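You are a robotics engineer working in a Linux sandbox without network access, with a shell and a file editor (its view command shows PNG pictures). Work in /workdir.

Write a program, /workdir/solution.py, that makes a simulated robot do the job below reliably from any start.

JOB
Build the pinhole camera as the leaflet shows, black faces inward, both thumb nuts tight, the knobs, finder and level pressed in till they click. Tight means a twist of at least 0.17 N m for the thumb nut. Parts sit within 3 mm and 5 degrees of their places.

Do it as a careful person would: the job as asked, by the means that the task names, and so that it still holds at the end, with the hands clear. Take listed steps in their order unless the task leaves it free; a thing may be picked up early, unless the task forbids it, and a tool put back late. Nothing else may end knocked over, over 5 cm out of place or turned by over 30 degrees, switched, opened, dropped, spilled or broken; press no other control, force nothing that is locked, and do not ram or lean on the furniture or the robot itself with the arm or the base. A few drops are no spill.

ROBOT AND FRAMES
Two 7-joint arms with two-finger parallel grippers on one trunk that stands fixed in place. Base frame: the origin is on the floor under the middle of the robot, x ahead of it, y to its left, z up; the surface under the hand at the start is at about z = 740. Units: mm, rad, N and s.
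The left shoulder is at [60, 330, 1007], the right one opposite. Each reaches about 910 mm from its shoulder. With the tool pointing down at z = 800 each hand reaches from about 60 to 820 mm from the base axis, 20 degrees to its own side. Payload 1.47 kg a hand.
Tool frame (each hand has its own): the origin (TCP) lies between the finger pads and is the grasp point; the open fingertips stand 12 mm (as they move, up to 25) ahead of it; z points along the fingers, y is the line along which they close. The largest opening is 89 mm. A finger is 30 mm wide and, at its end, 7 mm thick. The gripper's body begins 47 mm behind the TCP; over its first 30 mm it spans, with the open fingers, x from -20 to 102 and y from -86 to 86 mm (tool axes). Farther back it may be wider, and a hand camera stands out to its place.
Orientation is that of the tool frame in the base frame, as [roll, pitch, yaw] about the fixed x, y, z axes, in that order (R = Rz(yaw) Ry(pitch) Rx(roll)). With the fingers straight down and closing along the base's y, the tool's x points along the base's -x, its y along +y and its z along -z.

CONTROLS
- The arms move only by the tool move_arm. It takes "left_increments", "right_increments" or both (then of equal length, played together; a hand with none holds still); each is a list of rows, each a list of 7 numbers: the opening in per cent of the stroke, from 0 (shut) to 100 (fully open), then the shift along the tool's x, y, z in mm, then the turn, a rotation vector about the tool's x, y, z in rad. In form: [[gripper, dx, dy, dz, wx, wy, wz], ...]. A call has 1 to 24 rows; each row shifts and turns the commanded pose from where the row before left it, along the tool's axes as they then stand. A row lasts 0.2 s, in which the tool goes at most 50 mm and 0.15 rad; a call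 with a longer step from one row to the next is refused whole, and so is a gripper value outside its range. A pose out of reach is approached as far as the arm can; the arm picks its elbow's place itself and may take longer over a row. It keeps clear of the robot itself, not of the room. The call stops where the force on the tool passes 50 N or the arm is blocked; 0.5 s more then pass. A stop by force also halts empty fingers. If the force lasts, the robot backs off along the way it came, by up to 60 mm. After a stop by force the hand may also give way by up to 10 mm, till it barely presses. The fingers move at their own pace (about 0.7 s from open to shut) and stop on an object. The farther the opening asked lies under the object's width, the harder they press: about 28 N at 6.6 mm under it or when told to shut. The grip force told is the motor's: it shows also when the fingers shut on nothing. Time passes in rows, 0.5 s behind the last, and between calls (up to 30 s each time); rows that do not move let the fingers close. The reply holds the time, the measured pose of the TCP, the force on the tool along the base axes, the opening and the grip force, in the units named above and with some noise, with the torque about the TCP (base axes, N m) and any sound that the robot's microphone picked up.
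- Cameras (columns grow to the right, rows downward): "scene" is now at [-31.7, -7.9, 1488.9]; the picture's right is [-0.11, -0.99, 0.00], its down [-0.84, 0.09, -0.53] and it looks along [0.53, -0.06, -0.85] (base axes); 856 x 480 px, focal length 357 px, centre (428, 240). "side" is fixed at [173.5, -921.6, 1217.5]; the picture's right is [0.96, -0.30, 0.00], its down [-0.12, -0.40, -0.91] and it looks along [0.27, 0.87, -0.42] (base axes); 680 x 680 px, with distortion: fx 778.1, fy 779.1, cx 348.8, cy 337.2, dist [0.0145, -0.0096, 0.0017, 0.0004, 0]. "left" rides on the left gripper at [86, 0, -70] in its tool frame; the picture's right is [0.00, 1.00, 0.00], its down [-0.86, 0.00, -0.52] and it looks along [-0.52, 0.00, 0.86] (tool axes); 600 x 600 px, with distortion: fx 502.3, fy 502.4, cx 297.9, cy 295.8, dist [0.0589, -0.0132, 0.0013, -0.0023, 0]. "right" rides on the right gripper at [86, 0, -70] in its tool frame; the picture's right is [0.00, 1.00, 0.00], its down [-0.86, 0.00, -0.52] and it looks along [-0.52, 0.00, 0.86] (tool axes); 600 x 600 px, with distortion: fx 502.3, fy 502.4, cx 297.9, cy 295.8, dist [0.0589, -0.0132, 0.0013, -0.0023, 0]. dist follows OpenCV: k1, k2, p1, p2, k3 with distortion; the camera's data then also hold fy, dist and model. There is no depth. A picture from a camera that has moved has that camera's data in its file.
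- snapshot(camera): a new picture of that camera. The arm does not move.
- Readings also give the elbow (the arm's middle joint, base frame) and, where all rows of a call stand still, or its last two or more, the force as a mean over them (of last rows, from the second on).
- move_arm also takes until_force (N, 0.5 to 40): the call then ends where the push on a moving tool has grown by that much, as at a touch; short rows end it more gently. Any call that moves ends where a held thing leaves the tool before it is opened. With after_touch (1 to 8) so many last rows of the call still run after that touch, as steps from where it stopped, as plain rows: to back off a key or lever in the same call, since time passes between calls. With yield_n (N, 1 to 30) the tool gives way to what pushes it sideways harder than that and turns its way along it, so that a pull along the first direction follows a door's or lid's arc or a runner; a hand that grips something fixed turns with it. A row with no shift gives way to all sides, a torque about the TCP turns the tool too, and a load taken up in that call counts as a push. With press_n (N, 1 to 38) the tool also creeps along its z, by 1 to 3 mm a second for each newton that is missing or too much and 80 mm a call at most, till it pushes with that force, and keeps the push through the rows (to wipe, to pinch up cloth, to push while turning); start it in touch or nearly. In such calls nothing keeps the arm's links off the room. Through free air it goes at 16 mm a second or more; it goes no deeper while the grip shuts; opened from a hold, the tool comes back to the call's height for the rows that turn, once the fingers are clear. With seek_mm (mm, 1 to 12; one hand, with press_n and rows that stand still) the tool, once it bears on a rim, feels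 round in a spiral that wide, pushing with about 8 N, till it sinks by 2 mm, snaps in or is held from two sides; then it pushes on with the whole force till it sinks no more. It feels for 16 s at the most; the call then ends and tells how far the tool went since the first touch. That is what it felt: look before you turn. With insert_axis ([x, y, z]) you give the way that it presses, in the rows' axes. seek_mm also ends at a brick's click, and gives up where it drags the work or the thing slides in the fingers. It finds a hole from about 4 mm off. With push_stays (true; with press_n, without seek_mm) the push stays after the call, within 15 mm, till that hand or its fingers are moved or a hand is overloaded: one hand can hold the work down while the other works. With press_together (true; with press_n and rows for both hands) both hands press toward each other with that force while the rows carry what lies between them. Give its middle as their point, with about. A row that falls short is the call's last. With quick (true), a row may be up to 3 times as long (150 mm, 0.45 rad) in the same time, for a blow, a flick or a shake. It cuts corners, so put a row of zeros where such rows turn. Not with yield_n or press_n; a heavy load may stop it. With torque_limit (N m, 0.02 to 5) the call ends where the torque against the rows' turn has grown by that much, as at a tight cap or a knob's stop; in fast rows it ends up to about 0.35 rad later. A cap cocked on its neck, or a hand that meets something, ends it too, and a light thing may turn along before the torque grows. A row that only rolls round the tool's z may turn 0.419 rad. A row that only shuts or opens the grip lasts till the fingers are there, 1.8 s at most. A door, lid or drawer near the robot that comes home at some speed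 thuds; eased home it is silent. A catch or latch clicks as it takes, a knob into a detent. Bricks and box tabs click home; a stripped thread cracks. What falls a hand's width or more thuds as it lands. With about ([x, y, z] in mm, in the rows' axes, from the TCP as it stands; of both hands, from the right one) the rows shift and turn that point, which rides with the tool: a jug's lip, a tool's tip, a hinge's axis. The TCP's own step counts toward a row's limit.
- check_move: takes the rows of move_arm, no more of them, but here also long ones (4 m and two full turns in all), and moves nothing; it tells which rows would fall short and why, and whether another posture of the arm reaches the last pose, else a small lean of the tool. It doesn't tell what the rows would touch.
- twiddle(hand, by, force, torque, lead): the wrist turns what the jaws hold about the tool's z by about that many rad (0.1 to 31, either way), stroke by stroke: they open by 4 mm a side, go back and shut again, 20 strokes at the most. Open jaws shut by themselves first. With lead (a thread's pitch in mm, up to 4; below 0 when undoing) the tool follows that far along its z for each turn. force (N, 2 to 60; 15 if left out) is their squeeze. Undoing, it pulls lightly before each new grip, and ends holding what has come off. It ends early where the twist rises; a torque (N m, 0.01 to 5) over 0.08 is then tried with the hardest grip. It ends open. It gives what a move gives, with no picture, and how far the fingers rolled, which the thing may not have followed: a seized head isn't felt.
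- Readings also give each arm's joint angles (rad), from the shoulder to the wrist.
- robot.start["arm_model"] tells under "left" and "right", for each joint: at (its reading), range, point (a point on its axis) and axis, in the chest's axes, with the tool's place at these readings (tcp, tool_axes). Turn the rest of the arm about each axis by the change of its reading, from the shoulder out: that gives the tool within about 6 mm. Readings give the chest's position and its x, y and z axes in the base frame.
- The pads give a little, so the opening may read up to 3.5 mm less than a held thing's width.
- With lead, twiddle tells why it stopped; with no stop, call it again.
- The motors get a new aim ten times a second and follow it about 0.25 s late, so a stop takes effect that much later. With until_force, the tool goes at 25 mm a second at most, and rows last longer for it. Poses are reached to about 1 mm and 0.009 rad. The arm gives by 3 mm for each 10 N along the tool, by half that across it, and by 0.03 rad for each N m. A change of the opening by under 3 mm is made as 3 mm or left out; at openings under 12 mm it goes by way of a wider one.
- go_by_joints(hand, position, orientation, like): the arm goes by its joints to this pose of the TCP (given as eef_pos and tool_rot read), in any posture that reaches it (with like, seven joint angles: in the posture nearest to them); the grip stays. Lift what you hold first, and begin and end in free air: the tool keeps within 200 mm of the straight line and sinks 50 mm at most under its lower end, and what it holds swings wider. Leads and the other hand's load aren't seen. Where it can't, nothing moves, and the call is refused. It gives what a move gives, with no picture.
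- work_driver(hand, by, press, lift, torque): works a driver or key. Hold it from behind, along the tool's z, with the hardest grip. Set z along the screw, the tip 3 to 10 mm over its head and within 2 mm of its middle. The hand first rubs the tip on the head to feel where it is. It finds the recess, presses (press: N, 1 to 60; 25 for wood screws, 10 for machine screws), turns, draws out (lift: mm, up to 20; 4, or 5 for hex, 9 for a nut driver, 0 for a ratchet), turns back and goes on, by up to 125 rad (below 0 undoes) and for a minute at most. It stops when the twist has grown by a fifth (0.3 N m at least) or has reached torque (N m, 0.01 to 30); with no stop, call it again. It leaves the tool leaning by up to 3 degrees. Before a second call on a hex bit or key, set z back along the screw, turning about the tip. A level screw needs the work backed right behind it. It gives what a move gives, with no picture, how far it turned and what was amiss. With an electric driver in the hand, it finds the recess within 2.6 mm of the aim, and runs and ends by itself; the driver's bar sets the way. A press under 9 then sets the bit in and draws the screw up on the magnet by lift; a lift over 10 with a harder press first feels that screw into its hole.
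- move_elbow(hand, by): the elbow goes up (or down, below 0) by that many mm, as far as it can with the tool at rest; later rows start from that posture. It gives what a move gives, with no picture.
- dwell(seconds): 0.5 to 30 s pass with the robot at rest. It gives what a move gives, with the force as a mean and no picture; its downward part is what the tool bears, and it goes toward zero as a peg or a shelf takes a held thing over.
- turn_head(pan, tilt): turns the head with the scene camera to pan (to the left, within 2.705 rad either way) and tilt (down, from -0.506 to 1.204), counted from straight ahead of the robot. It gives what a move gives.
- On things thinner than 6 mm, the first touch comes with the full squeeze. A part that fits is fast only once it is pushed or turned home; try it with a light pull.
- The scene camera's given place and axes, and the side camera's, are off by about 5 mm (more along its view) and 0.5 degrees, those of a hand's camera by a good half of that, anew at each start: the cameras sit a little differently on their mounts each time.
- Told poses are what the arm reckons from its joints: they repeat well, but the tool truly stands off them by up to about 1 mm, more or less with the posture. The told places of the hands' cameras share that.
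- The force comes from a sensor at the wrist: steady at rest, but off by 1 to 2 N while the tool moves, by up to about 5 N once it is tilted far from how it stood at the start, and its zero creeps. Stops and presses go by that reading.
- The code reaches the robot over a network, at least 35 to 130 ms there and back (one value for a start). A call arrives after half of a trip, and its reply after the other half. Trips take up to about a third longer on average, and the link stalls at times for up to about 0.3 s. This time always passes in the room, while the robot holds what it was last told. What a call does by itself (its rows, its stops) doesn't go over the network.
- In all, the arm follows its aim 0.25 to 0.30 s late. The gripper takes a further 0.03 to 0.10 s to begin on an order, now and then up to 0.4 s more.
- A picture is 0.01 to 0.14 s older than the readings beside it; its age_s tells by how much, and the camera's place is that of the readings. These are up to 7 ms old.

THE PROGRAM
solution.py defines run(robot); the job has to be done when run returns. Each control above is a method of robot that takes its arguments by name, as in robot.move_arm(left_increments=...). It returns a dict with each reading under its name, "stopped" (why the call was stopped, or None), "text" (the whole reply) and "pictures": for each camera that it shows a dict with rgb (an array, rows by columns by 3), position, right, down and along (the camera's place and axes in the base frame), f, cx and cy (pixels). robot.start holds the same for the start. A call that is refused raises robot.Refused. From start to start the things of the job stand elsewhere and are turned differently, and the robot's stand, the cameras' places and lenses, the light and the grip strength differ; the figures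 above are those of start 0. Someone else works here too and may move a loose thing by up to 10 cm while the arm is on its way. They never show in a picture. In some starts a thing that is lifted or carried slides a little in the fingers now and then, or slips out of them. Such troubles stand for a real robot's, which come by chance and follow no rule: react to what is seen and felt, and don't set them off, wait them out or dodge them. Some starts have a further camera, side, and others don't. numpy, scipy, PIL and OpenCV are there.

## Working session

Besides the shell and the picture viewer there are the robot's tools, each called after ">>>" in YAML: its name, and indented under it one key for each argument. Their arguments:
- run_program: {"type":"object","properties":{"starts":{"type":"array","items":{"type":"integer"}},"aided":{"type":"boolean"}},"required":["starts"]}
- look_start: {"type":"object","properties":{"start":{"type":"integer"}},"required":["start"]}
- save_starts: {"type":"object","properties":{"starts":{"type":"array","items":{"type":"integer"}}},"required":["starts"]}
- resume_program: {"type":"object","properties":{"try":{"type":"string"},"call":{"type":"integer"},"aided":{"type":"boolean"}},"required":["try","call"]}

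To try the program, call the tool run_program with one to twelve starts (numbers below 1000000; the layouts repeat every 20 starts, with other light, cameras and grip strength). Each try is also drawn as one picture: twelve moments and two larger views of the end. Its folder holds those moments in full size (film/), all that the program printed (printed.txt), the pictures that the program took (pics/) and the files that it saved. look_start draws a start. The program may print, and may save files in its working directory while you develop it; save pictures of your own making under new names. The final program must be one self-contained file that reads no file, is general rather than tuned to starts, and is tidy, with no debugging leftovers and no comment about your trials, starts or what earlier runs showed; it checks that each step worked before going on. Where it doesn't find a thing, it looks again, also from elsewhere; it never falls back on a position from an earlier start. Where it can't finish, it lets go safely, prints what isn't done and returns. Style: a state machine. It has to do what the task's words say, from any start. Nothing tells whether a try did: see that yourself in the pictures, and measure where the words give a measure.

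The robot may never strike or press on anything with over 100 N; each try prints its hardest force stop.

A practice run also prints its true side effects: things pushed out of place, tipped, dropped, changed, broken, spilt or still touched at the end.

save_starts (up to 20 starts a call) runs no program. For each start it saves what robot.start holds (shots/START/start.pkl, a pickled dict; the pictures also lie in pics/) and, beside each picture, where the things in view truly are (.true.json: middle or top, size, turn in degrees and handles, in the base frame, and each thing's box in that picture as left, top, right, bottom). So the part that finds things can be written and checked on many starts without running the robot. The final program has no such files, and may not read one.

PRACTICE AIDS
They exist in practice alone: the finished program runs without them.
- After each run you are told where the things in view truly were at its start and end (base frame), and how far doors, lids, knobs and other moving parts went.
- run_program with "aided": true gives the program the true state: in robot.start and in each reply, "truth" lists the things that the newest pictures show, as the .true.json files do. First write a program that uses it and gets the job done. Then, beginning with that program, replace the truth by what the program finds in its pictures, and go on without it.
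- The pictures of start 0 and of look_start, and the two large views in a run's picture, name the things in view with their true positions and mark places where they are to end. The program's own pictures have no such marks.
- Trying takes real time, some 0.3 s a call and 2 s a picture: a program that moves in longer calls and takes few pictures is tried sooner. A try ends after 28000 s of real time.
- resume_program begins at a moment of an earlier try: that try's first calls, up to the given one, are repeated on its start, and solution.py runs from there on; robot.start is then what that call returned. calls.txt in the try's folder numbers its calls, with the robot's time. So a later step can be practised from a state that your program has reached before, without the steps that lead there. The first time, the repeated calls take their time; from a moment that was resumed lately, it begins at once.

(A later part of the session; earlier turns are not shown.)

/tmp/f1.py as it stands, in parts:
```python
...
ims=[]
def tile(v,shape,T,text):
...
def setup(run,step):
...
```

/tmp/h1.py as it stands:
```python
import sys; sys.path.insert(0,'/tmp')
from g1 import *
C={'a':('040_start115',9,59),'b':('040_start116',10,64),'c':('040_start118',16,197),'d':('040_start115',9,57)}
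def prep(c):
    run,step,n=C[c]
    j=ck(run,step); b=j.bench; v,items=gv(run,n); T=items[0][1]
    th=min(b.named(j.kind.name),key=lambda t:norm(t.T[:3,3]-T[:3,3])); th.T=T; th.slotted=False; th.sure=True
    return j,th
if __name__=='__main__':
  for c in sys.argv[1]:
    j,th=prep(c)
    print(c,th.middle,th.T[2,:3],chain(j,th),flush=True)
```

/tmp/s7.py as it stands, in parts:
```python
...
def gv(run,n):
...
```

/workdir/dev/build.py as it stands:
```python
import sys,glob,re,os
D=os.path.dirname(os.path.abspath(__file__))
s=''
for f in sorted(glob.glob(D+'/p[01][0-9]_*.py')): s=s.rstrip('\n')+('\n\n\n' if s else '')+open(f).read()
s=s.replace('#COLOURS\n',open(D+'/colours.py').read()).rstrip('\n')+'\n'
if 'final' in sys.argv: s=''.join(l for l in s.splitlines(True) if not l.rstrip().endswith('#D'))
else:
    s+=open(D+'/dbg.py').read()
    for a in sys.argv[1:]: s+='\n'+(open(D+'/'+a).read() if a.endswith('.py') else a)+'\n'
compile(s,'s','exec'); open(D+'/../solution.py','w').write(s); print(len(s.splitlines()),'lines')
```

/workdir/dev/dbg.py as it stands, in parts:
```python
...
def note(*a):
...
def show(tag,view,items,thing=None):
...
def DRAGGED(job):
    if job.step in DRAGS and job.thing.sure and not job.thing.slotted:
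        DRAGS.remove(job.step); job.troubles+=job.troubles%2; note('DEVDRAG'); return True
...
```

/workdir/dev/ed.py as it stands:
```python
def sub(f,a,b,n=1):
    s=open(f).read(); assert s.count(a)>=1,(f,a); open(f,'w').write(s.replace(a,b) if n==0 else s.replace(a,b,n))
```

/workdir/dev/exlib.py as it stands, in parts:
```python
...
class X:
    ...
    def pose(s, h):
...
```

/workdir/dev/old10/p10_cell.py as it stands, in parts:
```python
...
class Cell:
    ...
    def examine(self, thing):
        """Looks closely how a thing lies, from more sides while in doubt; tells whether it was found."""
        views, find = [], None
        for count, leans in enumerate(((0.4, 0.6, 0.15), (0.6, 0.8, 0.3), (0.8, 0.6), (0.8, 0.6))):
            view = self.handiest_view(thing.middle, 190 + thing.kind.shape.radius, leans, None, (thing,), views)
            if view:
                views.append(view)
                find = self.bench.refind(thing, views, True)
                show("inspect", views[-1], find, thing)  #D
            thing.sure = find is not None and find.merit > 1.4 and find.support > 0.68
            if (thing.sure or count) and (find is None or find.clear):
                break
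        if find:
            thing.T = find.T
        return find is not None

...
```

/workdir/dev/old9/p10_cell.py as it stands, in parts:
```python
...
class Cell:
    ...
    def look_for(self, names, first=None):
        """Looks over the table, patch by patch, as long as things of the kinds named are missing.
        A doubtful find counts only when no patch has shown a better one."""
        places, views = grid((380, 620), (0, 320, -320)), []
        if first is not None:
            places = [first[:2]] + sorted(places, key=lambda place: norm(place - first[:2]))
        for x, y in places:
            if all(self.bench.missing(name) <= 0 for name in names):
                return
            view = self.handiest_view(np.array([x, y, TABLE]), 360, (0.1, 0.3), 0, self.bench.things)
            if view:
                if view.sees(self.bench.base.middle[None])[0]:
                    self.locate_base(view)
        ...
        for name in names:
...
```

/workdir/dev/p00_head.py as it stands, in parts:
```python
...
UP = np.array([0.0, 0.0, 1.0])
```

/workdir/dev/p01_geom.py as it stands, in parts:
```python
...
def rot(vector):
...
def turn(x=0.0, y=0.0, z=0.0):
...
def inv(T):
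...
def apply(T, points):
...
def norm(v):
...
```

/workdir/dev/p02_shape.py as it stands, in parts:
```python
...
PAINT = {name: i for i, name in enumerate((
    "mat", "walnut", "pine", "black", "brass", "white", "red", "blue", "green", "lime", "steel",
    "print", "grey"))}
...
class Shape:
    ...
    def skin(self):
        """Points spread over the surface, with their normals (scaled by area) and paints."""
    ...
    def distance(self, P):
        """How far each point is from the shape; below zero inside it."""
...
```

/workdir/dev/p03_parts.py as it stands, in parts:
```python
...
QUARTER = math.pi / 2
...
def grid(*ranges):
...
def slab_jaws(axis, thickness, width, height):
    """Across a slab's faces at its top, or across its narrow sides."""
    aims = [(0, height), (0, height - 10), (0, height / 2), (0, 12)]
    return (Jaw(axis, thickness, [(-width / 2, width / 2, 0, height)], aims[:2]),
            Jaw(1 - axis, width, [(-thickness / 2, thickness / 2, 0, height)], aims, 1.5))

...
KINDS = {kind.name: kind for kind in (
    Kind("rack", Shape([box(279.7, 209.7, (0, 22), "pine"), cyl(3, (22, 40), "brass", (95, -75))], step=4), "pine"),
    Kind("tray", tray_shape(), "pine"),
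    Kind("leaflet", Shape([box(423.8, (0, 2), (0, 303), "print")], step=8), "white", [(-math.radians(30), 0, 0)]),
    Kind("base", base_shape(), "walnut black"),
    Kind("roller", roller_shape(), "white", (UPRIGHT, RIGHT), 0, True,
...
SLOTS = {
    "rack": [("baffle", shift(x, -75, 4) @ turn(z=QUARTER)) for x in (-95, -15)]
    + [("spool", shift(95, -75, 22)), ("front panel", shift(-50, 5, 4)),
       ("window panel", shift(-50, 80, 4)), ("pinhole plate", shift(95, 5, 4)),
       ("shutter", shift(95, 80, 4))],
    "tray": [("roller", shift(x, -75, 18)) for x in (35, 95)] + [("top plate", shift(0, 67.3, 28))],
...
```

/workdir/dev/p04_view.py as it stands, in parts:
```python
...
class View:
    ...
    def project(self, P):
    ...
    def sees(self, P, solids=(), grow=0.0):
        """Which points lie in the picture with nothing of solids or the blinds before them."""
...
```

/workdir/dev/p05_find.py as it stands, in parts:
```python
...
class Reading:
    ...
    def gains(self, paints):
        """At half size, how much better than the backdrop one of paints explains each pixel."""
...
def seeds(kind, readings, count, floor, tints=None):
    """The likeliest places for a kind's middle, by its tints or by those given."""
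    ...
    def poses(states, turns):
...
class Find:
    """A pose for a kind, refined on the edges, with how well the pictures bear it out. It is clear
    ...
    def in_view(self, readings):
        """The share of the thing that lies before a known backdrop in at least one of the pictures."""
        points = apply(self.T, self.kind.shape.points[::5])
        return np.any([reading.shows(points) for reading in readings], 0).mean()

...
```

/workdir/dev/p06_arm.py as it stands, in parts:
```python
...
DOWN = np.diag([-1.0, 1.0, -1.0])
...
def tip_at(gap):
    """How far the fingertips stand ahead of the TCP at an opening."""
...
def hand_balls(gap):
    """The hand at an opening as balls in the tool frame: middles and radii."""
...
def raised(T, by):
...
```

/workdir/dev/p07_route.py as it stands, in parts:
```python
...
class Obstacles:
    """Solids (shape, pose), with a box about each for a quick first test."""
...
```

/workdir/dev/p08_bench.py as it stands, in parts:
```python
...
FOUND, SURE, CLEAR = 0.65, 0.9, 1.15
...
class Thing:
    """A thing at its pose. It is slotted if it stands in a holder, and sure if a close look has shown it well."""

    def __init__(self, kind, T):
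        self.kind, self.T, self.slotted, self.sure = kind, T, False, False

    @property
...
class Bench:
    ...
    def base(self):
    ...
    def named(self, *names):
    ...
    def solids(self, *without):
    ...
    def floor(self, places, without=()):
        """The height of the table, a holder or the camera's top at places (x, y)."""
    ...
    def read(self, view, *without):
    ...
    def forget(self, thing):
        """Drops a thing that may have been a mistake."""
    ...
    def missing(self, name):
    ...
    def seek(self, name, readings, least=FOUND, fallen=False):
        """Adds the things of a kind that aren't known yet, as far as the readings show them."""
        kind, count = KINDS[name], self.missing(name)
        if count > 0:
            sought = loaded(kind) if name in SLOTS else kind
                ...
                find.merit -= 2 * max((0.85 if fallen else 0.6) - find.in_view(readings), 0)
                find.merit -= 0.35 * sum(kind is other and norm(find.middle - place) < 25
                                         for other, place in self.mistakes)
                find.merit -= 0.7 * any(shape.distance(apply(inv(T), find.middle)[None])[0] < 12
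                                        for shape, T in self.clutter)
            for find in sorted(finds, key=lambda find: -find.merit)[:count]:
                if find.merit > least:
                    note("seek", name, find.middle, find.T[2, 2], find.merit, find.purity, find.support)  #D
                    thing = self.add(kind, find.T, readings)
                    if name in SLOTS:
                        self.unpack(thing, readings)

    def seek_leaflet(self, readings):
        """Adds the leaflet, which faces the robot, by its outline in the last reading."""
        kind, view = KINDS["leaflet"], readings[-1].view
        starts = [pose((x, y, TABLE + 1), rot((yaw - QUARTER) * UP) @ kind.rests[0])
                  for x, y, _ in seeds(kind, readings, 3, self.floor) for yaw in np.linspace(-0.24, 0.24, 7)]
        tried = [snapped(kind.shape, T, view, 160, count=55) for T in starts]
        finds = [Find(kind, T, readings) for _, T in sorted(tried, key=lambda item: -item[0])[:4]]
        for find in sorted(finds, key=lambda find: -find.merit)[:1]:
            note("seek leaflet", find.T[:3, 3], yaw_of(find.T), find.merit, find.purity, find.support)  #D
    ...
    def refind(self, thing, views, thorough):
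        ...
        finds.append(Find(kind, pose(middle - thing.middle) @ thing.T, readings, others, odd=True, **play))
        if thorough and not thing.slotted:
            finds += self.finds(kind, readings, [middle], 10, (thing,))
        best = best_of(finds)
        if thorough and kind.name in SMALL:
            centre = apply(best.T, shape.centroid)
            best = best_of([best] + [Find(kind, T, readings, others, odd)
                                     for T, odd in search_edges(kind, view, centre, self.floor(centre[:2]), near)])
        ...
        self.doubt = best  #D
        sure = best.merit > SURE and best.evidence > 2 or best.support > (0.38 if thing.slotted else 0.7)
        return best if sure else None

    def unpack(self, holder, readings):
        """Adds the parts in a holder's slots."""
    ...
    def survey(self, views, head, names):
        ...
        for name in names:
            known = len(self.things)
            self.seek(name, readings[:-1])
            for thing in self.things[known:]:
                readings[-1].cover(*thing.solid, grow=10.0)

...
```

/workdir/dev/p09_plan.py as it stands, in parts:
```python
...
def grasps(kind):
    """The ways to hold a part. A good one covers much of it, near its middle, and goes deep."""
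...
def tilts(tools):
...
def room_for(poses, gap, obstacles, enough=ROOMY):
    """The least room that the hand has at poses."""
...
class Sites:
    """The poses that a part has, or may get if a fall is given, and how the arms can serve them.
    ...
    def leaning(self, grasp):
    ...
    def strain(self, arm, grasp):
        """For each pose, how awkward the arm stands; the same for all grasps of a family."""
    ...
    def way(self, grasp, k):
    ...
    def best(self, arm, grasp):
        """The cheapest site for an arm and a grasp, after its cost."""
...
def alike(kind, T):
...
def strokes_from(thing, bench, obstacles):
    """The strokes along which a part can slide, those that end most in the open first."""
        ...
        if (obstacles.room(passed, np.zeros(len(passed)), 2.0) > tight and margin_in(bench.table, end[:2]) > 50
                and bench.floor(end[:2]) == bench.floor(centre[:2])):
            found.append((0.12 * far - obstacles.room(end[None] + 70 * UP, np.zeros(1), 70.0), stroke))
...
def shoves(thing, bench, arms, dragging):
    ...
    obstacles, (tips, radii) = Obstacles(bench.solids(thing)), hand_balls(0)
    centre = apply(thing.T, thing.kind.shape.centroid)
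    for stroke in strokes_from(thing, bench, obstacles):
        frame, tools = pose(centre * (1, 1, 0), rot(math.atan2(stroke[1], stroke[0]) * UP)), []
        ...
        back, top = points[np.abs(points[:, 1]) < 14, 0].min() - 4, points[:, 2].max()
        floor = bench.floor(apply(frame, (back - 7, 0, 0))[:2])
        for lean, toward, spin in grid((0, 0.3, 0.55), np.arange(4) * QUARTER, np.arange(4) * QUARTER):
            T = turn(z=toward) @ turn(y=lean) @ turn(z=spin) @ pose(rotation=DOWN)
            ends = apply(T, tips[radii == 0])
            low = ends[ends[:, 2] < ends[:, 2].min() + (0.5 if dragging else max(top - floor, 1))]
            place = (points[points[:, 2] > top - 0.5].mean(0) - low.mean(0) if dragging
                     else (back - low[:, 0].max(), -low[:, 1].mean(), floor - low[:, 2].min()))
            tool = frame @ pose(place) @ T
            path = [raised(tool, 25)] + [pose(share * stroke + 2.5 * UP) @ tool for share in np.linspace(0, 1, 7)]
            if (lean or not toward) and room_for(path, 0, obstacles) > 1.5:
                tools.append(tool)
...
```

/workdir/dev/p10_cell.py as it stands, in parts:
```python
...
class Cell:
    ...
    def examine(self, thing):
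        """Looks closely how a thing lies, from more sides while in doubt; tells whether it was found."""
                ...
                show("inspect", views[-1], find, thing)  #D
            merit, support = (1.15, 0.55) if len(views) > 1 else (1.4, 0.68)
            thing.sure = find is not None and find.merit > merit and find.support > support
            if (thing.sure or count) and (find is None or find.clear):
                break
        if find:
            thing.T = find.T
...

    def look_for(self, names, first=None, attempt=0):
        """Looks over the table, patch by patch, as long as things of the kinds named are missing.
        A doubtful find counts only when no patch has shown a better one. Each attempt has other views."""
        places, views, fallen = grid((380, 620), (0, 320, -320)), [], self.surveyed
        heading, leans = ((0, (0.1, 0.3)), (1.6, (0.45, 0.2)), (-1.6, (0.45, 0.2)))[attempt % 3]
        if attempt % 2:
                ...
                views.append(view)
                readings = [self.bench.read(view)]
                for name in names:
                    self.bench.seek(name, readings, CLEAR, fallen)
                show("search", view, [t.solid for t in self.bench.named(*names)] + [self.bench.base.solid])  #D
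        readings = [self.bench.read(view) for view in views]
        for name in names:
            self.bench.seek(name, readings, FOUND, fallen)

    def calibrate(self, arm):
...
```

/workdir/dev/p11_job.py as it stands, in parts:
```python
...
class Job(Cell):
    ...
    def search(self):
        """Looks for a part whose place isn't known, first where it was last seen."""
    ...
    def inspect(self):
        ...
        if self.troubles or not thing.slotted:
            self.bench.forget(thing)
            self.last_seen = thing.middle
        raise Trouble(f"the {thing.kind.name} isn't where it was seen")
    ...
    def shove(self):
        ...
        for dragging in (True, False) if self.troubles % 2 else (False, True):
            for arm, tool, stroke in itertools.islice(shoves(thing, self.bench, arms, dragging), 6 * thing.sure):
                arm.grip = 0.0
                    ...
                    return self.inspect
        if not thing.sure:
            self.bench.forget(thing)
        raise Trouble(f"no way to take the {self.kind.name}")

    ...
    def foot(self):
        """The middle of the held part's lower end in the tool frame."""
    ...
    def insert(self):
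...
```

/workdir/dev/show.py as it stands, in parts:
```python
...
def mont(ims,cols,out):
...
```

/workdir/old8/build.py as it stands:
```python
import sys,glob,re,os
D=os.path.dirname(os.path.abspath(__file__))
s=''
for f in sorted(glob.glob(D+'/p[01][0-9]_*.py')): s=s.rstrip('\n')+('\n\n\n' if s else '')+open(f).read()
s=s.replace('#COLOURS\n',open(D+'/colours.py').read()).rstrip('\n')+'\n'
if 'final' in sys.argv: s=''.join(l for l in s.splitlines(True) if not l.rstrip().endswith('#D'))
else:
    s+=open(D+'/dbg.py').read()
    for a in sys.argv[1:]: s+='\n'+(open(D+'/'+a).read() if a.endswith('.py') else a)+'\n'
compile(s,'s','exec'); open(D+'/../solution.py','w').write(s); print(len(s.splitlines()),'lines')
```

```bash
cd /workdir/dev; export OMP_NUM_THREADS=1; cat > /tmp/h2.py <<'E'
import sys; sys.path.insert(0,'/tmp')
from f1 import *
run,step='040_start120',1
for n in (6,9,17,19):
    j,b,kind=setup(run,step); v=gv(run,n)[0]; r=b.read(v)
    true=np.array([369,-339,763.])
    print('view',n,v.project(true),'floor',b.floor(true[:2]))
    if not v.sees(true[None])[0]: continue
    print(' seeds',np.round(seeds(kind,[r],5,b.floor)).tolist()); print(' seeds2',np.round(seeds(kind,[r],5,b.floor,list(set(kind.shape.paints)))).tolist())
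    for T,odd in search(kind,[r],true,b.floor,3):
        f=Find(kind,T,[r],b.solids(),odd=odd); print('  ',f.middle,f.T[2,2],'m %.2f p %.2f s %.2f h %.2f ev %.1f area %.0f'%(f.merit,f.purity,f.support,f.halo,f.evidence,f.area))
    tile(v,kind.shape,f.T,str(n))
    u=v.project(true).astype(int); 
    g=r.gains([PAINT['steel'],PAINT['white']]); im=np.clip(g*200+100,0,255).astype(np.uint8); ims.append(cv2.resize(np.dstack([im]*3),(300,300)))
    ims.append(cv2.resize(v.rgb,(300,300)))
mont(ims,3,'/workdir/v/a.png')
E
python /tmp/h2.py -q; cat colours.py
```

```text
view 6 [409.13 366.32] floor 758.0
 seeds [[367.0, -334.0, 790.0], [391.0, -333.0, 790.0], [426.0, -166.0, 786.0], [394.0, -131.0, 772.0], [498.0, -407.0, 790.0]]
 seeds2 [[391.0, -333.0, 790.0], [372.0, -334.0, 790.0], [390.0, -155.0, 772.0], [309.0, -135.0, 772.0], [338.0, -124.0, 772.0]]
   [ 370.19 -337.72  763.25] -0.00015918920354002276 m 1.36 p 0.70 s 0.67 h -0.38 ev 10.9 area 1247
   [ 370.18 -337.71  763.25] 0.00013931296063321357 m 1.36 p 0.70 s 0.67 h -0.38 ev 10.9 area 1247
   [ 361.86 -327.46  790.  ] 0.9999999979579501 m 0.79 p 0.54 s 0.25 h -1.01 ev -0.7 area 263
view 9 [615.99 379.15] floor 758.0
view 17 [659.78 401.77] floor 758.0
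view 19 [326.38 314.36] floor 758.0
 seeds [[366.0, -338.0, 790.0], [275.0, -191.0, 772.0], [431.0, -154.0, 786.0], [341.0, -290.0, 772.0], [331.0, -250.0, 772.0]]
 seeds2 [[370.0, -338.0, 790.0], [390.0, -336.0, 790.0], [276.0, -192.0, 772.0], [294.0, -199.0, 772.0], [307.0, -126.0, 772.0]]
   [ 369.44 -337.08  763.25] -0.00020633109095641143 m 1.34 p 0.67 s 0.84 h -0.10 ev 12.8 area 1031
   [ 369.44 -337.08  763.25] 0.0002084783391051012 m 1.33 p 0.67 s 0.84 h -0.10 ev 12.8 area 1031
# Each paint as blobs in hues(): its share, then the three middles and the three spreads.
COLOURS = {
    "mat": [(0.96, 0.01, 0.00, -0.00, 0.06, 0.06, 0.38),
            (0.03, 0.02, -0.05, -1.03, 0.07, 0.07, 0.50),
            (0.01, 0.00, -0.08, -1.28, 0.07, 0.07, 0.53)],
    "walnut": [(0.46, 1.06, -0.19, -0.94, 0.09, 0.12, 0.37),
               (0.28, 0.88, 0.08, -0.36, 0.08, 0.09, 0.34),
               (0.26, 0.80, -0.33, -1.85, 0.23, 0.12, 0.50)],
    "pine": [(0.48, 0.78, -0.22, 0.60, 0.06, 0.08, 0.34),
             (0.43, 0.87, -0.35, -0.17, 0.07, 0.08, 0.49),
             (0.10, 0.68, -0.39, -1.24, 0.11, 0.11, 0.51)],
    "black": [(0.51, 0.16, 0.04, -2.75, 0.13, 0.09, 0.28),
              (0.49, 0.28, 0.20, -2.39, 0.09, 0.08, 0.30)],
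    "brass": [(0.32, 1.04, -1.07, -0.89, 0.18, 0.37, 0.54),
              (0.27, 1.03, -1.53, -0.38, 0.07, 0.13, 0.49),
              (0.18, 0.92, -1.40, 0.69, 0.07, 0.21, 0.55),
              (0.15, 0.49, -1.24, -1.24, 0.12, 0.34, 0.35),
              (0.07, 0.57, -0.54, 1.53, 0.15, 0.49, 0.34)],
    "white": [(0.54, 0.52, 0.19, 0.52, 0.06, 0.09, 0.50),
              (0.46, 0.49, 0.03, -0.33, 0.13, 0.10, 0.48)],
    "red": [(1.00, 2.11, -0.23, -2.10, 0.32, 0.10, 0.40)],
    "blue": [(0.53, 0.40, 0.66, -1.14, 0.22, 0.25, 0.54),
             (0.47, -0.21, 1.26, -0.75, 0.23, 0.18, 0.57)],
    "green": [(0.35, -0.57, -0.33, -1.72, 0.13, 0.09, 0.51),
              (0.35, -0.45, -0.17, -0.19, 0.13, 0.08, 0.45),
              (0.16, -0.28, -0.18, -2.44, 0.12, 0.08, 0.41),
              (0.14, -0.07, 0.01, -0.97, 0.12, 0.08, 1.16)],
    "lime": [(0.48, 0.28, -1.22, 0.98, 0.05, 0.35, 0.31),
             (0.33, 0.23, -2.15, 0.71, 0.05, 0.34, 0.40),
             (0.18, 0.36, -0.33, 1.42, 0.06, 0.32, 0.34)],
    "steel": [(0.44, 0.44, 0.30, -0.55, 0.09, 0.10, 1.22),
              (0.23, 0.08, -0.00, -0.64, 0.15, 0.08, 0.44),
              (0.18, 0.85, -0.30, -0.29, 0.06, 0.07, 0.32),
              (0.15, 0.66, -0.15, -1.56, 0.25, 0.13, 0.77)],
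    "print": [(0.59, 0.52, 0.23, 0.79, 0.05, 0.05, 0.36),
              (0.20, 0.69, -0.02, -0.24, 0.11, 0.15, 0.49),
              (0.13, 0.93, -0.15, -1.70, 0.13, 0.10, 0.31),
              (0.07, 0.35, 0.06, -1.14, 0.28, 0.16, 0.74),
              (0.01, 0.96, -0.79, -0.81, 0.08, 0.25, 0.53)],
    "grey": [(0.43, 0.40, 0.33, -1.41, 0.07, 0.07, 0.49),
             (0.31, 0.05, 0.03, -2.38, 0.10, 0.08, 0.41),
             (0.26, 0.29, 0.21, -2.01, 0.09, 0.08, 0.39)],
}
```

View /workdir/v/a.png

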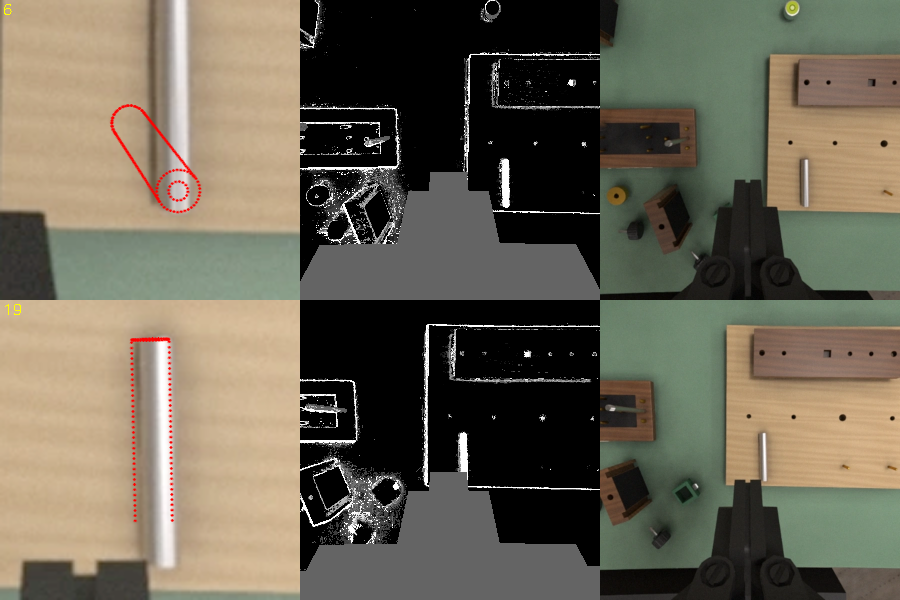

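```bash
cd /workdir/dev; export OMP_NUM_THREADS=1; cat > /tmp/e.py <<'E'
from ed import sub
sub('p08_bench.py','''        """Adds the things of a kind that aren't known yet, as far as the readings show them."""
        kind, count = KINDS[name], self.missing(name)
''','''        """Adds and returns the things of a kind that aren't known yet, as far as the readings show them."""
        kind, count, known = KINDS[name], self.missing(name), len(self.things)
''')
sub('p08_bench.py','''                find.merit -= 0.35 * sum(kind is other and norm(find.middle - place) < 25
                                         for other, place in self.mistakes)
                find.merit -= 0.7 * any(shape.distance(apply(inv(T), find.middle)[None])[0] < 12
                                        for shape, T in self.clutter)
''','''                find.merit -= 0.7 * any(shape.distance(apply(inv(T), find.middle)[None])[0] < 12
                                        for shape, T in self.clutter)
                doubts = sum(kind is other and norm(find.middle - place) < 25 for other, place in self.mistakes)
                find.merit = FOUND + (find.merit - FOUND) / (1 + doubts + (fallen and self.clashes(find)))
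''')
sub('p08_bench.py','''                    if name in SLOTS:
                        self.unpack(thing, readings)
''','''                    if name in SLOTS:
                        self.unpack(thing, readings)
        return self.things[known:]

    def clashes(self, find):
        """Whether much of a find lies within things that are known."""
        points = apply(find.T, find.kind.shape.skin[0][::7])
        inside = np.any([shape.distance(apply(inv(T), points)) < -1 for shape, T in self.solids()], 0)
        note("clash", find.middle, find.merit, inside.mean())  #D
        return inside.mean() > 0.2
''')
sub('p08_bench.py','''            known = len(self.things)
            self.seek(name, readings[:-1])
            for thing in self.things[known:]:
''','''            for thing in self.seek(name, readings[:-1]):
''')
sub('p08_bench.py','''        sure = best.merit > SURE and best.evidence > 2 or best.support > (0.38 if thing.slotted else 0.7)
        return best if sure else None
''','''        if thorough and not thing.slotted:
            edges_tell = best.support > 0.55 and best.purity > 0.1
        else:
            edges_tell = best.support > (0.38 if thing.slotted else 0.55)
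        return best if edges_tell or best.merit > SURE and best.evidence > 2 else None
''')
sub('p08_bench.py','''    """A thing at its pose. It is slotted if it stands in a holder, and sure if a close look has shown it well."""

    def __init__(self, kind, T):
        self.kind, self.T, self.slotted, self.sure = kind, T, False, False
''','''    """A thing at its pose. It is slotted if it stands in a holder."""

    def __init__(self, kind, T):
        self.kind, self.T, self.slotted = kind, T, False
''')
sub('p10_cell.py','''            merit, support = (1.15, 0.55) if len(views) > 1 else (1.4, 0.68)
            thing.sure = find is not None and find.merit > merit and find.support > support
            if (thing.sure or count) and (find is None or find.clear):
                break
''','''            sure = find is not None and find.merit > 1.4 and find.support > 0.68
            if (sure or count) and (find is None or find.clear):
                break
''')
sub('p10_cell.py','''    def look_for(self, names, first=None, attempt=0):''','''    def gather(self, names, views, least):
        """Adds the missing things that views show. Once the work has begun, a close look must bear each one out."""
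        bench = self.bench
        readings = [bench.read(view) for view in views]
        for name in names:
            for _ in range(3):
                found = bench.seek(name, readings, least, self.surveyed)
                false = [thing for thing in found if self.surveyed and not self.examine(thing)]
                for thing in false:
                    bench.forget(thing)
                if not false:
                    break

    def look_for(self, names, first=None, attempt=0):''')
sub('p10_cell.py','''        places, views, fallen = grid((380, 620), (0, 320, -320)), [], self.surveyed
''','''        places, views = grid((380, 620), (0, 320, -320)), []
''')
sub('p10_cell.py','''                readings = [self.bench.read(view)]
                for name in names:
                    self.bench.seek(name, readings, CLEAR, fallen)
                show("search", view, [t.solid for t in self.bench.named(*names)] + [self.bench.base.solid])  #D
        readings = [self.bench.read(view) for view in views]
        for name in names:
            self.bench.seek(name, readings, FOUND, fallen)
''','''                show("search", view, [self.bench.base.solid])  #D
                self.gather(names, [view], CLEAR)
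        self.gather(names, views, FOUND)
''')
sub('p11_job.py','''arms, dragging), 6 * thing.sure):''','''arms, dragging), 6):''')
sub('p11_job.py','''        if not thing.sure:
            self.bench.forget(thing)
''','''        self.bench.forget(thing)
''')
sub('dbg.py',''' and job.thing.sure''','')
E
PYTHONPATH=. python /tmp/e.py; python build.py; grep -n "sure" p*.py | grep -v "measure\|Measure"; cat > /tmp/h3.py <<'E'
import sys; sys.path.insert(0,'/tmp')
from f1 import *
run,step='040_start120',1
for n in (6,9,19,22,28,35):
    j,b,kind=setup(run,step); v=gv(run,n)[0]; r=b.read(v); print('view',n)
    for _ in range(3):
        f=b.seek('roller',[r],CLEAR,True)
        if not f: break
        b.forget(f[0])
E
python /tmp/h3.py & python /tmp/h1.py b -q; wait
```

```text
3112 lines
p10_cell.py:128:            sure = find is not None and find.merit > 1.4 and find.support > 0.68
p10_cell.py:129:            if (sure or count) and (find is None or find.clear):
p10_cell.py:302:        """Looks whether the part has slid in the fingers, and makes sure of a long slide."""
b [500.12 -51.29 773.73] [-0.    0.14 -0.99]  NOSHOVE(9+0s)
view 6
clash [366.6 -342.4 753.0] 1.46 0.79
clash [370.3 -337.8 763.3] 1.38 0.00
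seek roller [370.3 -337.8 763.3] -0.00 1.38 0.71 0.66
clash [526.1 -413.4 763.3] 1.32 0.00
clash [318.6 -140.6 774.0] 0.40 0.00
clash [498.3 -409.1 763.3] 0.71 0.00
seek roller [526.1 -413.4 763.3] 0.00 1.32 0.34 0.98
clash [318.6 -140.6 774.0] 0.40 0.00
clash [526.7 -374.1 763.3] 0.94 0.02
clash [526.4 -391.4 763.3] 0.94 0.00
clash [498.3 -409.1 763.3] 0.71 0.00
view 9
clash [370.5 -341.7 764.4] 0.48 0.11
clash [327.4 -164.8 745.2] 0.78 0.41
view 19
clash [369.5 -337.1 763.2] 0.63 0.00
clash [371.3 -336.3 777.5] 0.59 0.00
clash [375.1 -335.7 787.4] 0.55 0.00
clash [341.3 -288.1 745.2] -0.04 0.21
view 22
view 28
clash [407.6 165.0 751.7] 1.01 0.91
clash [378.4 160.2 748.7] 0.99 0.57
clash [391.9 134.2 794.0] 0.84 0.05
clash [568.6 90.2 793.5] -0.03 0.02
view 35
clash [376.9 157.8 745.2] 1.16 0.42
clash [546.6 109.0 773.4] 0.24 0.25
clash [331.3 -249.6 751.1] 0.11 0.01
clash [324.1 -249.8 745.2] 0.11 0.00
```

```bash
cd /workdir/dev; export OMP_NUM_THREADS=1; python - <<'E'
from ed import sub
sub('p05_find.py','''        points = apply(self.T, self.kind.shape.points[::5])
        return np.any''','''        points = apply(self.T, self.kind.shape.skin[0][::7])
        return np.any''')
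E
python build.py; cat > /tmp/h4.py <<'E'
import sys; sys.path.insert(0,'/tmp')
from h1 import *
j,th=prep(sys.argv[1]); b=j.bench; kind=th.kind; solids=b.solids(th)
print(inv(b.base.T)@th.T)
picks=Sites(alike(kind,th.T),solids,askew=0.8)
rows=[]
for g in grasps(kind):
    L=picks.leaning(g)
    for k in np.flatnonzero(np.isfinite(L)):
        tool=picks.poses[k]@g.G
        rows.append((room_for([tool],g.width,picks.obstacles),picks.way(g,k)[0],g.width,np.degrees(g.family[1]),apply(g.G,(0,0,tip_at(g.width))),tilts(tool)*57.3,[picks.strain(a,g)[k] for a in j.arms]))
rows.sort(key=lambda r:-r[0])
for r in rows[:14]: print(*map(_f,r)) if '_f' in dir() else print(r)
E
python /tmp/h4.py b -q
```

```text
3112 lines
[[  1.     0.01  -0.   -64.08]
 [  0.01  -0.99  -0.14 -34.65]
 [ -0.     0.14  -0.99  67.73]
 [  0.     0.     0.     1.  ]]
(np.float64(-0.41523291041494303), inf, 2.5, np.float64(180.0), array([ 0. ,  0. , 67.7]), np.float64(8.16759413513454), [np.float64(0.9067306944428429), np.float64(1.040681218146488)])
(np.float64(-0.41523291041494303), inf, 2.5, np.float64(180.0), array([ 0. ,  0. , 67.7]), np.float64(8.16759413513454), [np.float64(1.213385211604599), np.float64(1.079434687900954)])
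(np.float64(-0.41523291041494303), inf, 2.5, np.float64(180.0), array([ 0. ,  0. , 67.7]), np.float64(8.16759413513454), [np.float64(1.213385211604599), np.float64(1.0794346879009535)])
(np.float64(-0.41523291041494303), inf, 2.5, np.float64(180.0), array([ 0. ,  0. , 67.7]), np.float64(8.16759413513454), [np.float64(0.9067306944428429), np.float64(1.040681218146488)])
(np.float64(-0.734940912296338), inf, 2.5, np.float64(165.0), array([ 1.68,  0.  , 64.98]), np.float64(16.891863039418833), [np.float64(1.0952605055577471), np.float64(1.2312976489603165)])
(np.float64(-0.734940912296338), inf, 2.5, np.float64(165.0), array([ 1.68,  0.  , 64.98]), np.float64(16.891863039418833), [np.float64(1.357791941255512), np.float64(1.2217547978529426)])
(np.float64(-0.7910065439438085), inf, 2.5, np.float64(165.0), array([ 1.68,  0.  , 64.98]), np.float64(17.178050698542535), [np.float64(1.3995850813528614), np.float64(1.183452102969879)])
(np.float64(-0.7910065439438085), inf, 2.5, np.float64(165.0), array([ 1.68,  0.  , 64.98]), np.float64(17.178050698542535), [np.float64(1.0854258159938819), np.float64(1.2844488477209137)])
(np.float64(-0.7980747224519291), inf, 30, np.float64(165.0), array([ 0.  ,  2.33, 67.39]), np.float64(6.837015116677215), [np.float64(0.22801655708386645), np.float64(0.05310081171778811)])
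(np.float64(-0.7980747224519291), inf, 30, np.float64(165.0), array([ 0.  ,  2.33, 67.39]), np.float64(6.837015116677215), [np.float64(0.1912458544059637), np.float64(1.2837903177572827)])
(np.float64(-0.8216954954364155), inf, 2.5, np.float64(150.0), array([ 2.  ,  0.  , 62.16]), np.float64(30.83630452074424), [np.float64(1.6333318806001957), np.float64(1.7546255537631676)])
(np.float64(-0.8216954954364155), inf, 2.5, np.float64(150.0), array([ 2.  ,  0.  , 62.16]), np.float64(30.83630452074424), [np.float64(1.8332506527323593), np.float64(1.7119569795693874)])
(np.float64(-0.8295494293166712), inf, 30, np.float64(135.0), array([ 0.  ,  2.83, 61.53]), np.float64(36.83762116405811), [np.float64(2.755013391170637), np.float64(3.0645823419960188)])
(np.float64(-0.8295494293166712), inf, 30, np.float64(135.0), array([ 0.  ,  2.83, 61.53]), np.float64(36.83762116405811), [np.float64(2.4715709967305344), np.float64(3.0312958385295774)])
```

```bash
cd /workdir/dev; export OMP_NUM_THREADS=1; python - <<'E'
from ed import sub
sub('p09_plan.py','''        floor = bench.floor(apply(frame, (back - 7, 0, 0))[:2])
''','''        floor = max(bench.floor(apply(frame, (back - 7, 0, 0))[:2]), top - 30)
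''')
sub('p03_parts.py','''    aims = [(0, height), (0, height - 10), (0, height / 2), (0, 12)]
''','''    aims = [(0, height), (0, height - 10), (0, height / 2), (0, 12)]
    asides = grid((-9, 9), (8, height - 8))
''')
sub('p03_parts.py','''0, height)], aims, 1.5))''','''0, height)], aims + asides, 1.5))''')
E
python build.py; python /tmp/h4.py b -q | head -8 & python /tmp/h1.py b -q; wait
```

```text
3113 lines
[[  1.     0.01  -0.   -64.08]
 [  0.01  -0.99  -0.14 -34.65]
 [ -0.     0.14  -0.99  67.73]
 [  0.     0.     0.     1.  ]]
(0.5293693580668233, inf, 30, np.float64(150.0), array([ 0.  , -8.  , 62.43]), np.float64(21.836781910021298), [np.float64(1.1770586299153516), np.float64(2.0494223576682384)])
(0.5293693580668233, inf, 30, np.float64(150.0), array([ 0.  , -8.  , 62.43]), np.float64(21.836781910021298), [np.float64(1.0468645382989217), np.float64(2.2364327284822627)])
(np.float64(-0.01165960121977605), inf, 30, np.float64(150.0), array([ 0.  , 10.  , 62.43]), np.float64(21.836781910021298), [np.float64(1.1770586299153516), np.float64(2.0494223576682384)])
(np.float64(-0.01165960121977605), inf, 30, np.float64(150.0), array([ 0.  , 10.  , 62.43]), np.float64(21.836781910021298), [np.float64(1.0468645382989217), np.float64(2.2364327284822627)])
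b [500.12 -51.29 773.73] [-0.    0.14 -0.99]  NOSHOVE(8+0s)
```

```bash
cd /workdir/dev; export OMP_NUM_THREADS=1; cat >> /tmp/h4.py <<'E'
print('shallow')
for r in [r for r in rows if r[4][2]<25][:8]: print(np.round(r[0],1),r[2],round(r[3]),r[4],round(r[5]))
print([ (t.kind.name,t.middle) for t in b.things if norm(t.middle-th.middle)<150], len(b.clutter))
E
python /tmp/h4.py b -q | tail -11
```

```text
(-0.5483305384504789, inf, 30, np.float64(119.99999999999999), array([ 0.  , -3.37, 11.25]), np.float64(51.83860040848652), [np.float64(3.6349031515295014), np.float64(3.0069862349606256)])
shallow
-0.5 30 120 [ 0.   -3.37 11.25] 52
-0.5 30 120 [ 0.   -3.37 11.25] 52
-1.7 30 135 [ 0.  -4.4 12.6] 37
-1.7 30 135 [ 0.  -4.4 12.6] 37
-2.5 30 150 [ 0.   -7.   11.46] 22
-2.5 30 150 [ 0.   -7.   11.46] 22
-2.5 30 120 [ 0.   -1.21 12.5 ] 52
-2.5 30 120 [ 0.   -1.21 12.5 ] 52
[('base', array([ 527.17, -121.51,  790.25])), ('pinhole plate', array([500.12, -51.29, 773.73]))] 2
```

```bash
cd /workdir/dev; export OMP_NUM_THREADS=1; cp old11/p03_parts.py .; python - <<'E'
from ed import sub
sub('p09_plan.py','''        for lean, toward, spin in grid((0, 0.3, 0.55), np.arange(4) * QUARTER, np.arange(4) * QUARTER):
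            T = turn(z=toward) @ turn(y=lean) @ turn(z=spin) @ pose(rotation=DOWN)
''','''        for aside, (lean, toward), spin in grid((0,) if dragging else (0, -6, 6), leans, np.arange(4) * QUARTER):
            if aside and tools and not spin:
                break
            T = turn(z=toward) @ turn(y=lean) @ turn(z=spin) @ pose(rotation=DOWN)
''')
sub('p09_plan.py','''-low[:, 1].mean(), floor''','''aside - low[:, 1].mean(), floor''')
sub('p09_plan.py','''            if (lean or not toward) and room_for(path, 0, obstacles) > 1.5:''','''            if room_for(path, 0, obstacles) > 1.5:''')
sub('p09_plan.py','''    centre = apply(thing.T, thing.kind.shape.centroid)
    for stroke in''','''    centre, leans = apply(thing.T, thing.kind.shape.centroid), [(0, 0)] + grid((0.3, 0.55), np.arange(4) * QUARTER)
    for stroke in''')
E
python build.py; cat >> /tmp/h1.py <<'E'
    print(len(strokes_from(th,j.bench,Obstacles(j.bench.solids(th)))))
E
python /tmp/h1.py b -q &  python /tmp/h1.py a -q; wait
```

```text
3114 lines
b [500.12 -51.29 773.73] [-0.    0.14 -0.99]  NOSHOVE(8+0s)
0
a [554.59 243.66 763.52] [-0.01 -1.    0.01]  shove(l 0 deg [34.  9.] 2+0s) drag(l 0 deg [ 9. 34.] 2+0s) shove(l 17 deg [ 0. 35.] 3+0s) Hl11.6/45-47>11.6/43-0
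22
```

```bash
cd /workdir/dev; export OMP_NUM_THREADS=1; python - <<'E'
from ed import sub
sub('p09_plan.py','''                and bench.floor(end[:2]) == bench.floor(centre[:2])):''','''                and -3 < points[:, 2].min() - bench.floor(end[:2]) < 12):''')
E
python build.py; sed -i 's/th.T=T; th.slotted/th.T=b.lifted(th.kind.shape,T); th.slotted/' /tmp/h1.py
python /tmp/h1.py b -q &  python /tmp/h1.py ad -q; wait
```

```text
3114 lines
a [554.59 243.66 765.77] [-0.01 -1.    0.01]  Hl9.1/1-47>9.1/58-0
24
d [555.83 223.13 775.44] [-0.   -0.95  0.3 ]  shove(l 0 deg [ 0. 35.] 3+0s) drag(l 0 deg [35.  0.] 3+0s) shove(l 17 deg [-9. 34.] 3+0s) drag(l 0 deg [ 9. 34.] 3+0s) Hl11.3/34-47>11.3/44-0
33
b [500.12 -51.29 774.21] [-0.    0.14 -0.99]  NOSHOVE(8+25s)
36
```

```bash
cd /workdir/dev; export OMP_NUM_THREADS=1; python - <<'E'
from ed import sub
sub('p09_plan.py','''            low = ends[ends[:, 2] < ends[:, 2].min() + (0.5 if dragging else max(top - floor, 1))]
            place = (points[points[:, 2] > top - 0.5].mean(0) - low.mean(0) if dragging
                     else (back - low[:, 0].max(), aside - low[:, 1].mean(), floor - low[:, 2].min()))
''','''            tip, foot, low = (ends[ends[:, 2] < ends[:, 2].min() + rise] for rise in (0.5, 8, max(top - floor, 1)))
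            place = (points[points[:, 2] > top - 0.5].mean(0) - tip.mean(0) if dragging
                     else (back - low[:, 0].max(), aside - foot[:, 1].mean(), floor - low[:, 2].min()))
''')
E
python build.py; python /tmp/h1.py b -q &  python /tmp/g7.py -q 2>&1 | tail -8; wait
```

```text
3114 lines
Traceback (most recent call last):
  File "/tmp/g7.py", line 11, in <module>
    for c in sys.argv[1]:
             ~~~~~~~~^^^
IndexError: list index out of range
b [500.12 -51.29 774.21] [-0.    0.14 -0.99]  NOSHOVE(5+24s)
36
```

```bash
cd /workdir/dev; export OMP_NUM_THREADS=1; cat > /tmp/h5.py <<'E'
import sys; sys.path.insert(0,'/tmp')
from h1 import *
j,th=prep('b'); b=j.bench; ob=Obstacles(b.solids(th)); R=b.base.T[:3,:3]
S=strokes_from(th,b,ob); print(np.round(np.array(S)@R)[:,:2].tolist())
stroke=min(S,key=lambda s:(s@R)[0]/norm(s)+norm(s)/1000); print(stroke@R)
tips,radii=hand_balls(0); centre=apply(th.T,th.kind.shape.centroid); print(apply(inv(b.base.T),centre))
frame=pose(centre*(1,1,0),rot(math.atan2(stroke[1],stroke[0])*UP)); points=apply(inv(frame)@th.T,th.kind.shape.skin[0]); back,top=points[np.abs(points[:,1])<14,0].min()-4,points[:,2].max(); floor=top-30
for aside,(lean,toward),spin in grid((-6,6),grid((0.3,0.55),(QUARTER,3*QUARTER)),np.arange(2)*QUARTER):
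    T=turn(z=toward)@turn(y=lean)@turn(z=spin)@pose(rotation=DOWN); ends=apply(T,tips[radii==0])
    tip,foot,low=(ends[ends[:,2]<ends[:,2].min()+rise] for rise in (0.5,8,30))
    tool=frame@pose((back-low[:,0].max(),aside-foot[:,1].mean(),floor-low[:,2].min()))@T
    print(aside,lean,round(toward,1),round(spin,1),apply(inv(b.base.T)@tool,(0,0,24)),[round(room_for([p],0,ob),1) for p in [raised(tool,25)]+[pose(s*stroke+2.5*UP)@tool for s in (0,.5,1)]])
E
python /tmp/h5.py -q &  python /tmp/g7.py abc -q 2>&1 | tail -8; wait
```

```text
[[11.0, -59.0], [-5.0, -60.0], [26.0, -54.0], [-20.0, -57.0], [-98.0, -18.0], [-90.0, -43.0], [-76.0, -65.0], [-57.0, -82.0], [-33.0, -94.0], [-8.0, -100.0], [18.0, -98.0], [43.0, -90.0], [65.0, -76.0], [82.0, -57.0], [-34.0, -49.0], [39.0, -46.0], [-46.0, -39.0], [15.0, -32.0], [6.0, -34.0], [-3.0, -35.0], [-54.0, -26.0], [-12.0, -33.0], [23.0, -27.0], [49.0, -34.0], [-20.0, -29.0], [-59.0, -11.0], [94.0, -33.0], [29.0, -20.0], [-27.0, -23.0], [57.0, -20.0], [33.0, -12.0], [-32.0, -15.0], [-34.0, -6.0], [35.0, -3.0], [60.0, -5.0], [100.0, -8.0]]
[-34.41  -6.37   0.  ]
[-64.12 -39.53  34.21]
-6 0.3 1.6 0.0 [-29.24 -20.83  42.02] [-3.9, -3.9, -3.0, -7.2]
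-6 0.3 1.6 1.6 [-30.52 -25.34  40.54] [-2.7, -2.9, -2.9, -7.4]
-6 0.3 4.7 0.0 [-27.04 -32.7   42.02] [-3.6, -3.9, -3.6, -7.2]
-6 0.3 4.7 1.6 [-29.85 -28.94  40.54] [-3.0, -8.5, -8.5, -9.6]
-6 0.55 1.6 0.0 [-26.87 -16.67  44.72] [-3.9, -3.9, -2.8, -4.0]
-6 0.55 1.6 1.6 [-30.74 -24.15  42.11] [-2.8, -2.8, -2.9, -4.8]
-6 0.55 4.7 0.0 [-23.35 -35.73  44.72] [-3.8, -3.8, -6.2, -7.4]
-6 0.55 4.7 1.6 [-29.63 -30.14  42.11] [-3.0, -10.3, -11.9, -17.1]
6 0.3 1.6 0.0 [-27.05 -32.63  42.02] [-2.8, -2.8, -2.8, -2.8]
6 0.3 1.6 1.6 [-28.33 -37.14  40.54] [-1.5, -2.9, -0.5, 1.9]
6 0.3 4.7 0.0 [-24.85 -44.5   42.02] [-2.9, -2.9, -2.9, -4.3]
6 0.3 4.7 1.6 [-27.67 -40.74  40.54] [-2.8, -6.2, -2.7, -8.2]
6 0.55 1.6 0.0 [-24.69 -28.47  44.72] [-2.8, -2.8, -2.8, -2.8]
6 0.55 1.6 1.6 [-28.55 -35.95  42.11] [-1.4, -1.4, 3.1, 4.5]
6 0.55 4.7 0.0 [-21.16 -47.53  44.72] [-2.6, -3.2, -3.2, -5.9]
6 0.55 4.7 1.6 [-27.44 -41.94  42.11] [-2.7, -17.3, -14.2, -17.0]
a ('039_start108', 14, 100) knob [332.17 -90.69 752.2 ] [-1.  0.  0.]  Sl9.6/33-15(32s) Sr10.6/0-0(9s) l8.0/60-30
b ('039_start112', 13, 82) thumb nut [ 395.74 -189.22  752.54] [-1. -0.  0.]  Sr18.4/45-15(7s) Sl10.5/60-30 l2.6/0-0
c ('039_start108', 10, 59) pinhole plate [338.14  93.79 753.9 ] [ 1. -0.  0.]  Sl11.0/0-0 l8.8/60-30
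```

```bash
cd /workdir/dev; export OMP_NUM_THREADS=1; python build.py "STRESS={123:[0,9,16],124:[1,10,14],125:[2,11,17],126:[3,8,12],127:[4,13,18],128:[5,6,15],129:[1,7,16],130:[0,10,14]}"; python -m pyflakes ../solution.py 2>&1 | grep -v "redefin" | head; python - <<'E'
import ast;ast.parse(open('/workdir/solution.py').read())
E
cat > /tmp/h6.py <<'E'
import sys; sys.path.insert(0,'/tmp')
from f1 import *
j,b,kind=setup('040_start118',16); vs=iter([gv('040_start118',n)[0] for n in (145,146,196,197)]); j.handiest_view=lambda *a: next(vs)
import builtins
g=j.gather.__func__.__globals__; g['show']=lambda *a:None
for n in (138,):
    j.gather(['level'],[gv('040_start118',n)[0]],FOUND); print(n,[t.middle for t in b.named('level')])
E
python /tmp/h6.py
```

```text
3116 lines
python3.13: No module named pyflakes
clash [433.4 -123.0 749.4] 0.95 0.00
clash [300.7 -27.3 749.4] 0.02 0.00
seek level [433.4 -123.0 749.4] -0.00 0.95 0.88 0.56
leaning 0.57 0.63 (0.26 0.05)
told apart (11.04 -1.04) -0.08 -165.30
leaning 0.64 0.66 (0.49 0.15)
told apart (10.50 -1.32) -0.17 -155.22
138 [array([ 433.32, -122.63,  749.46])]
```

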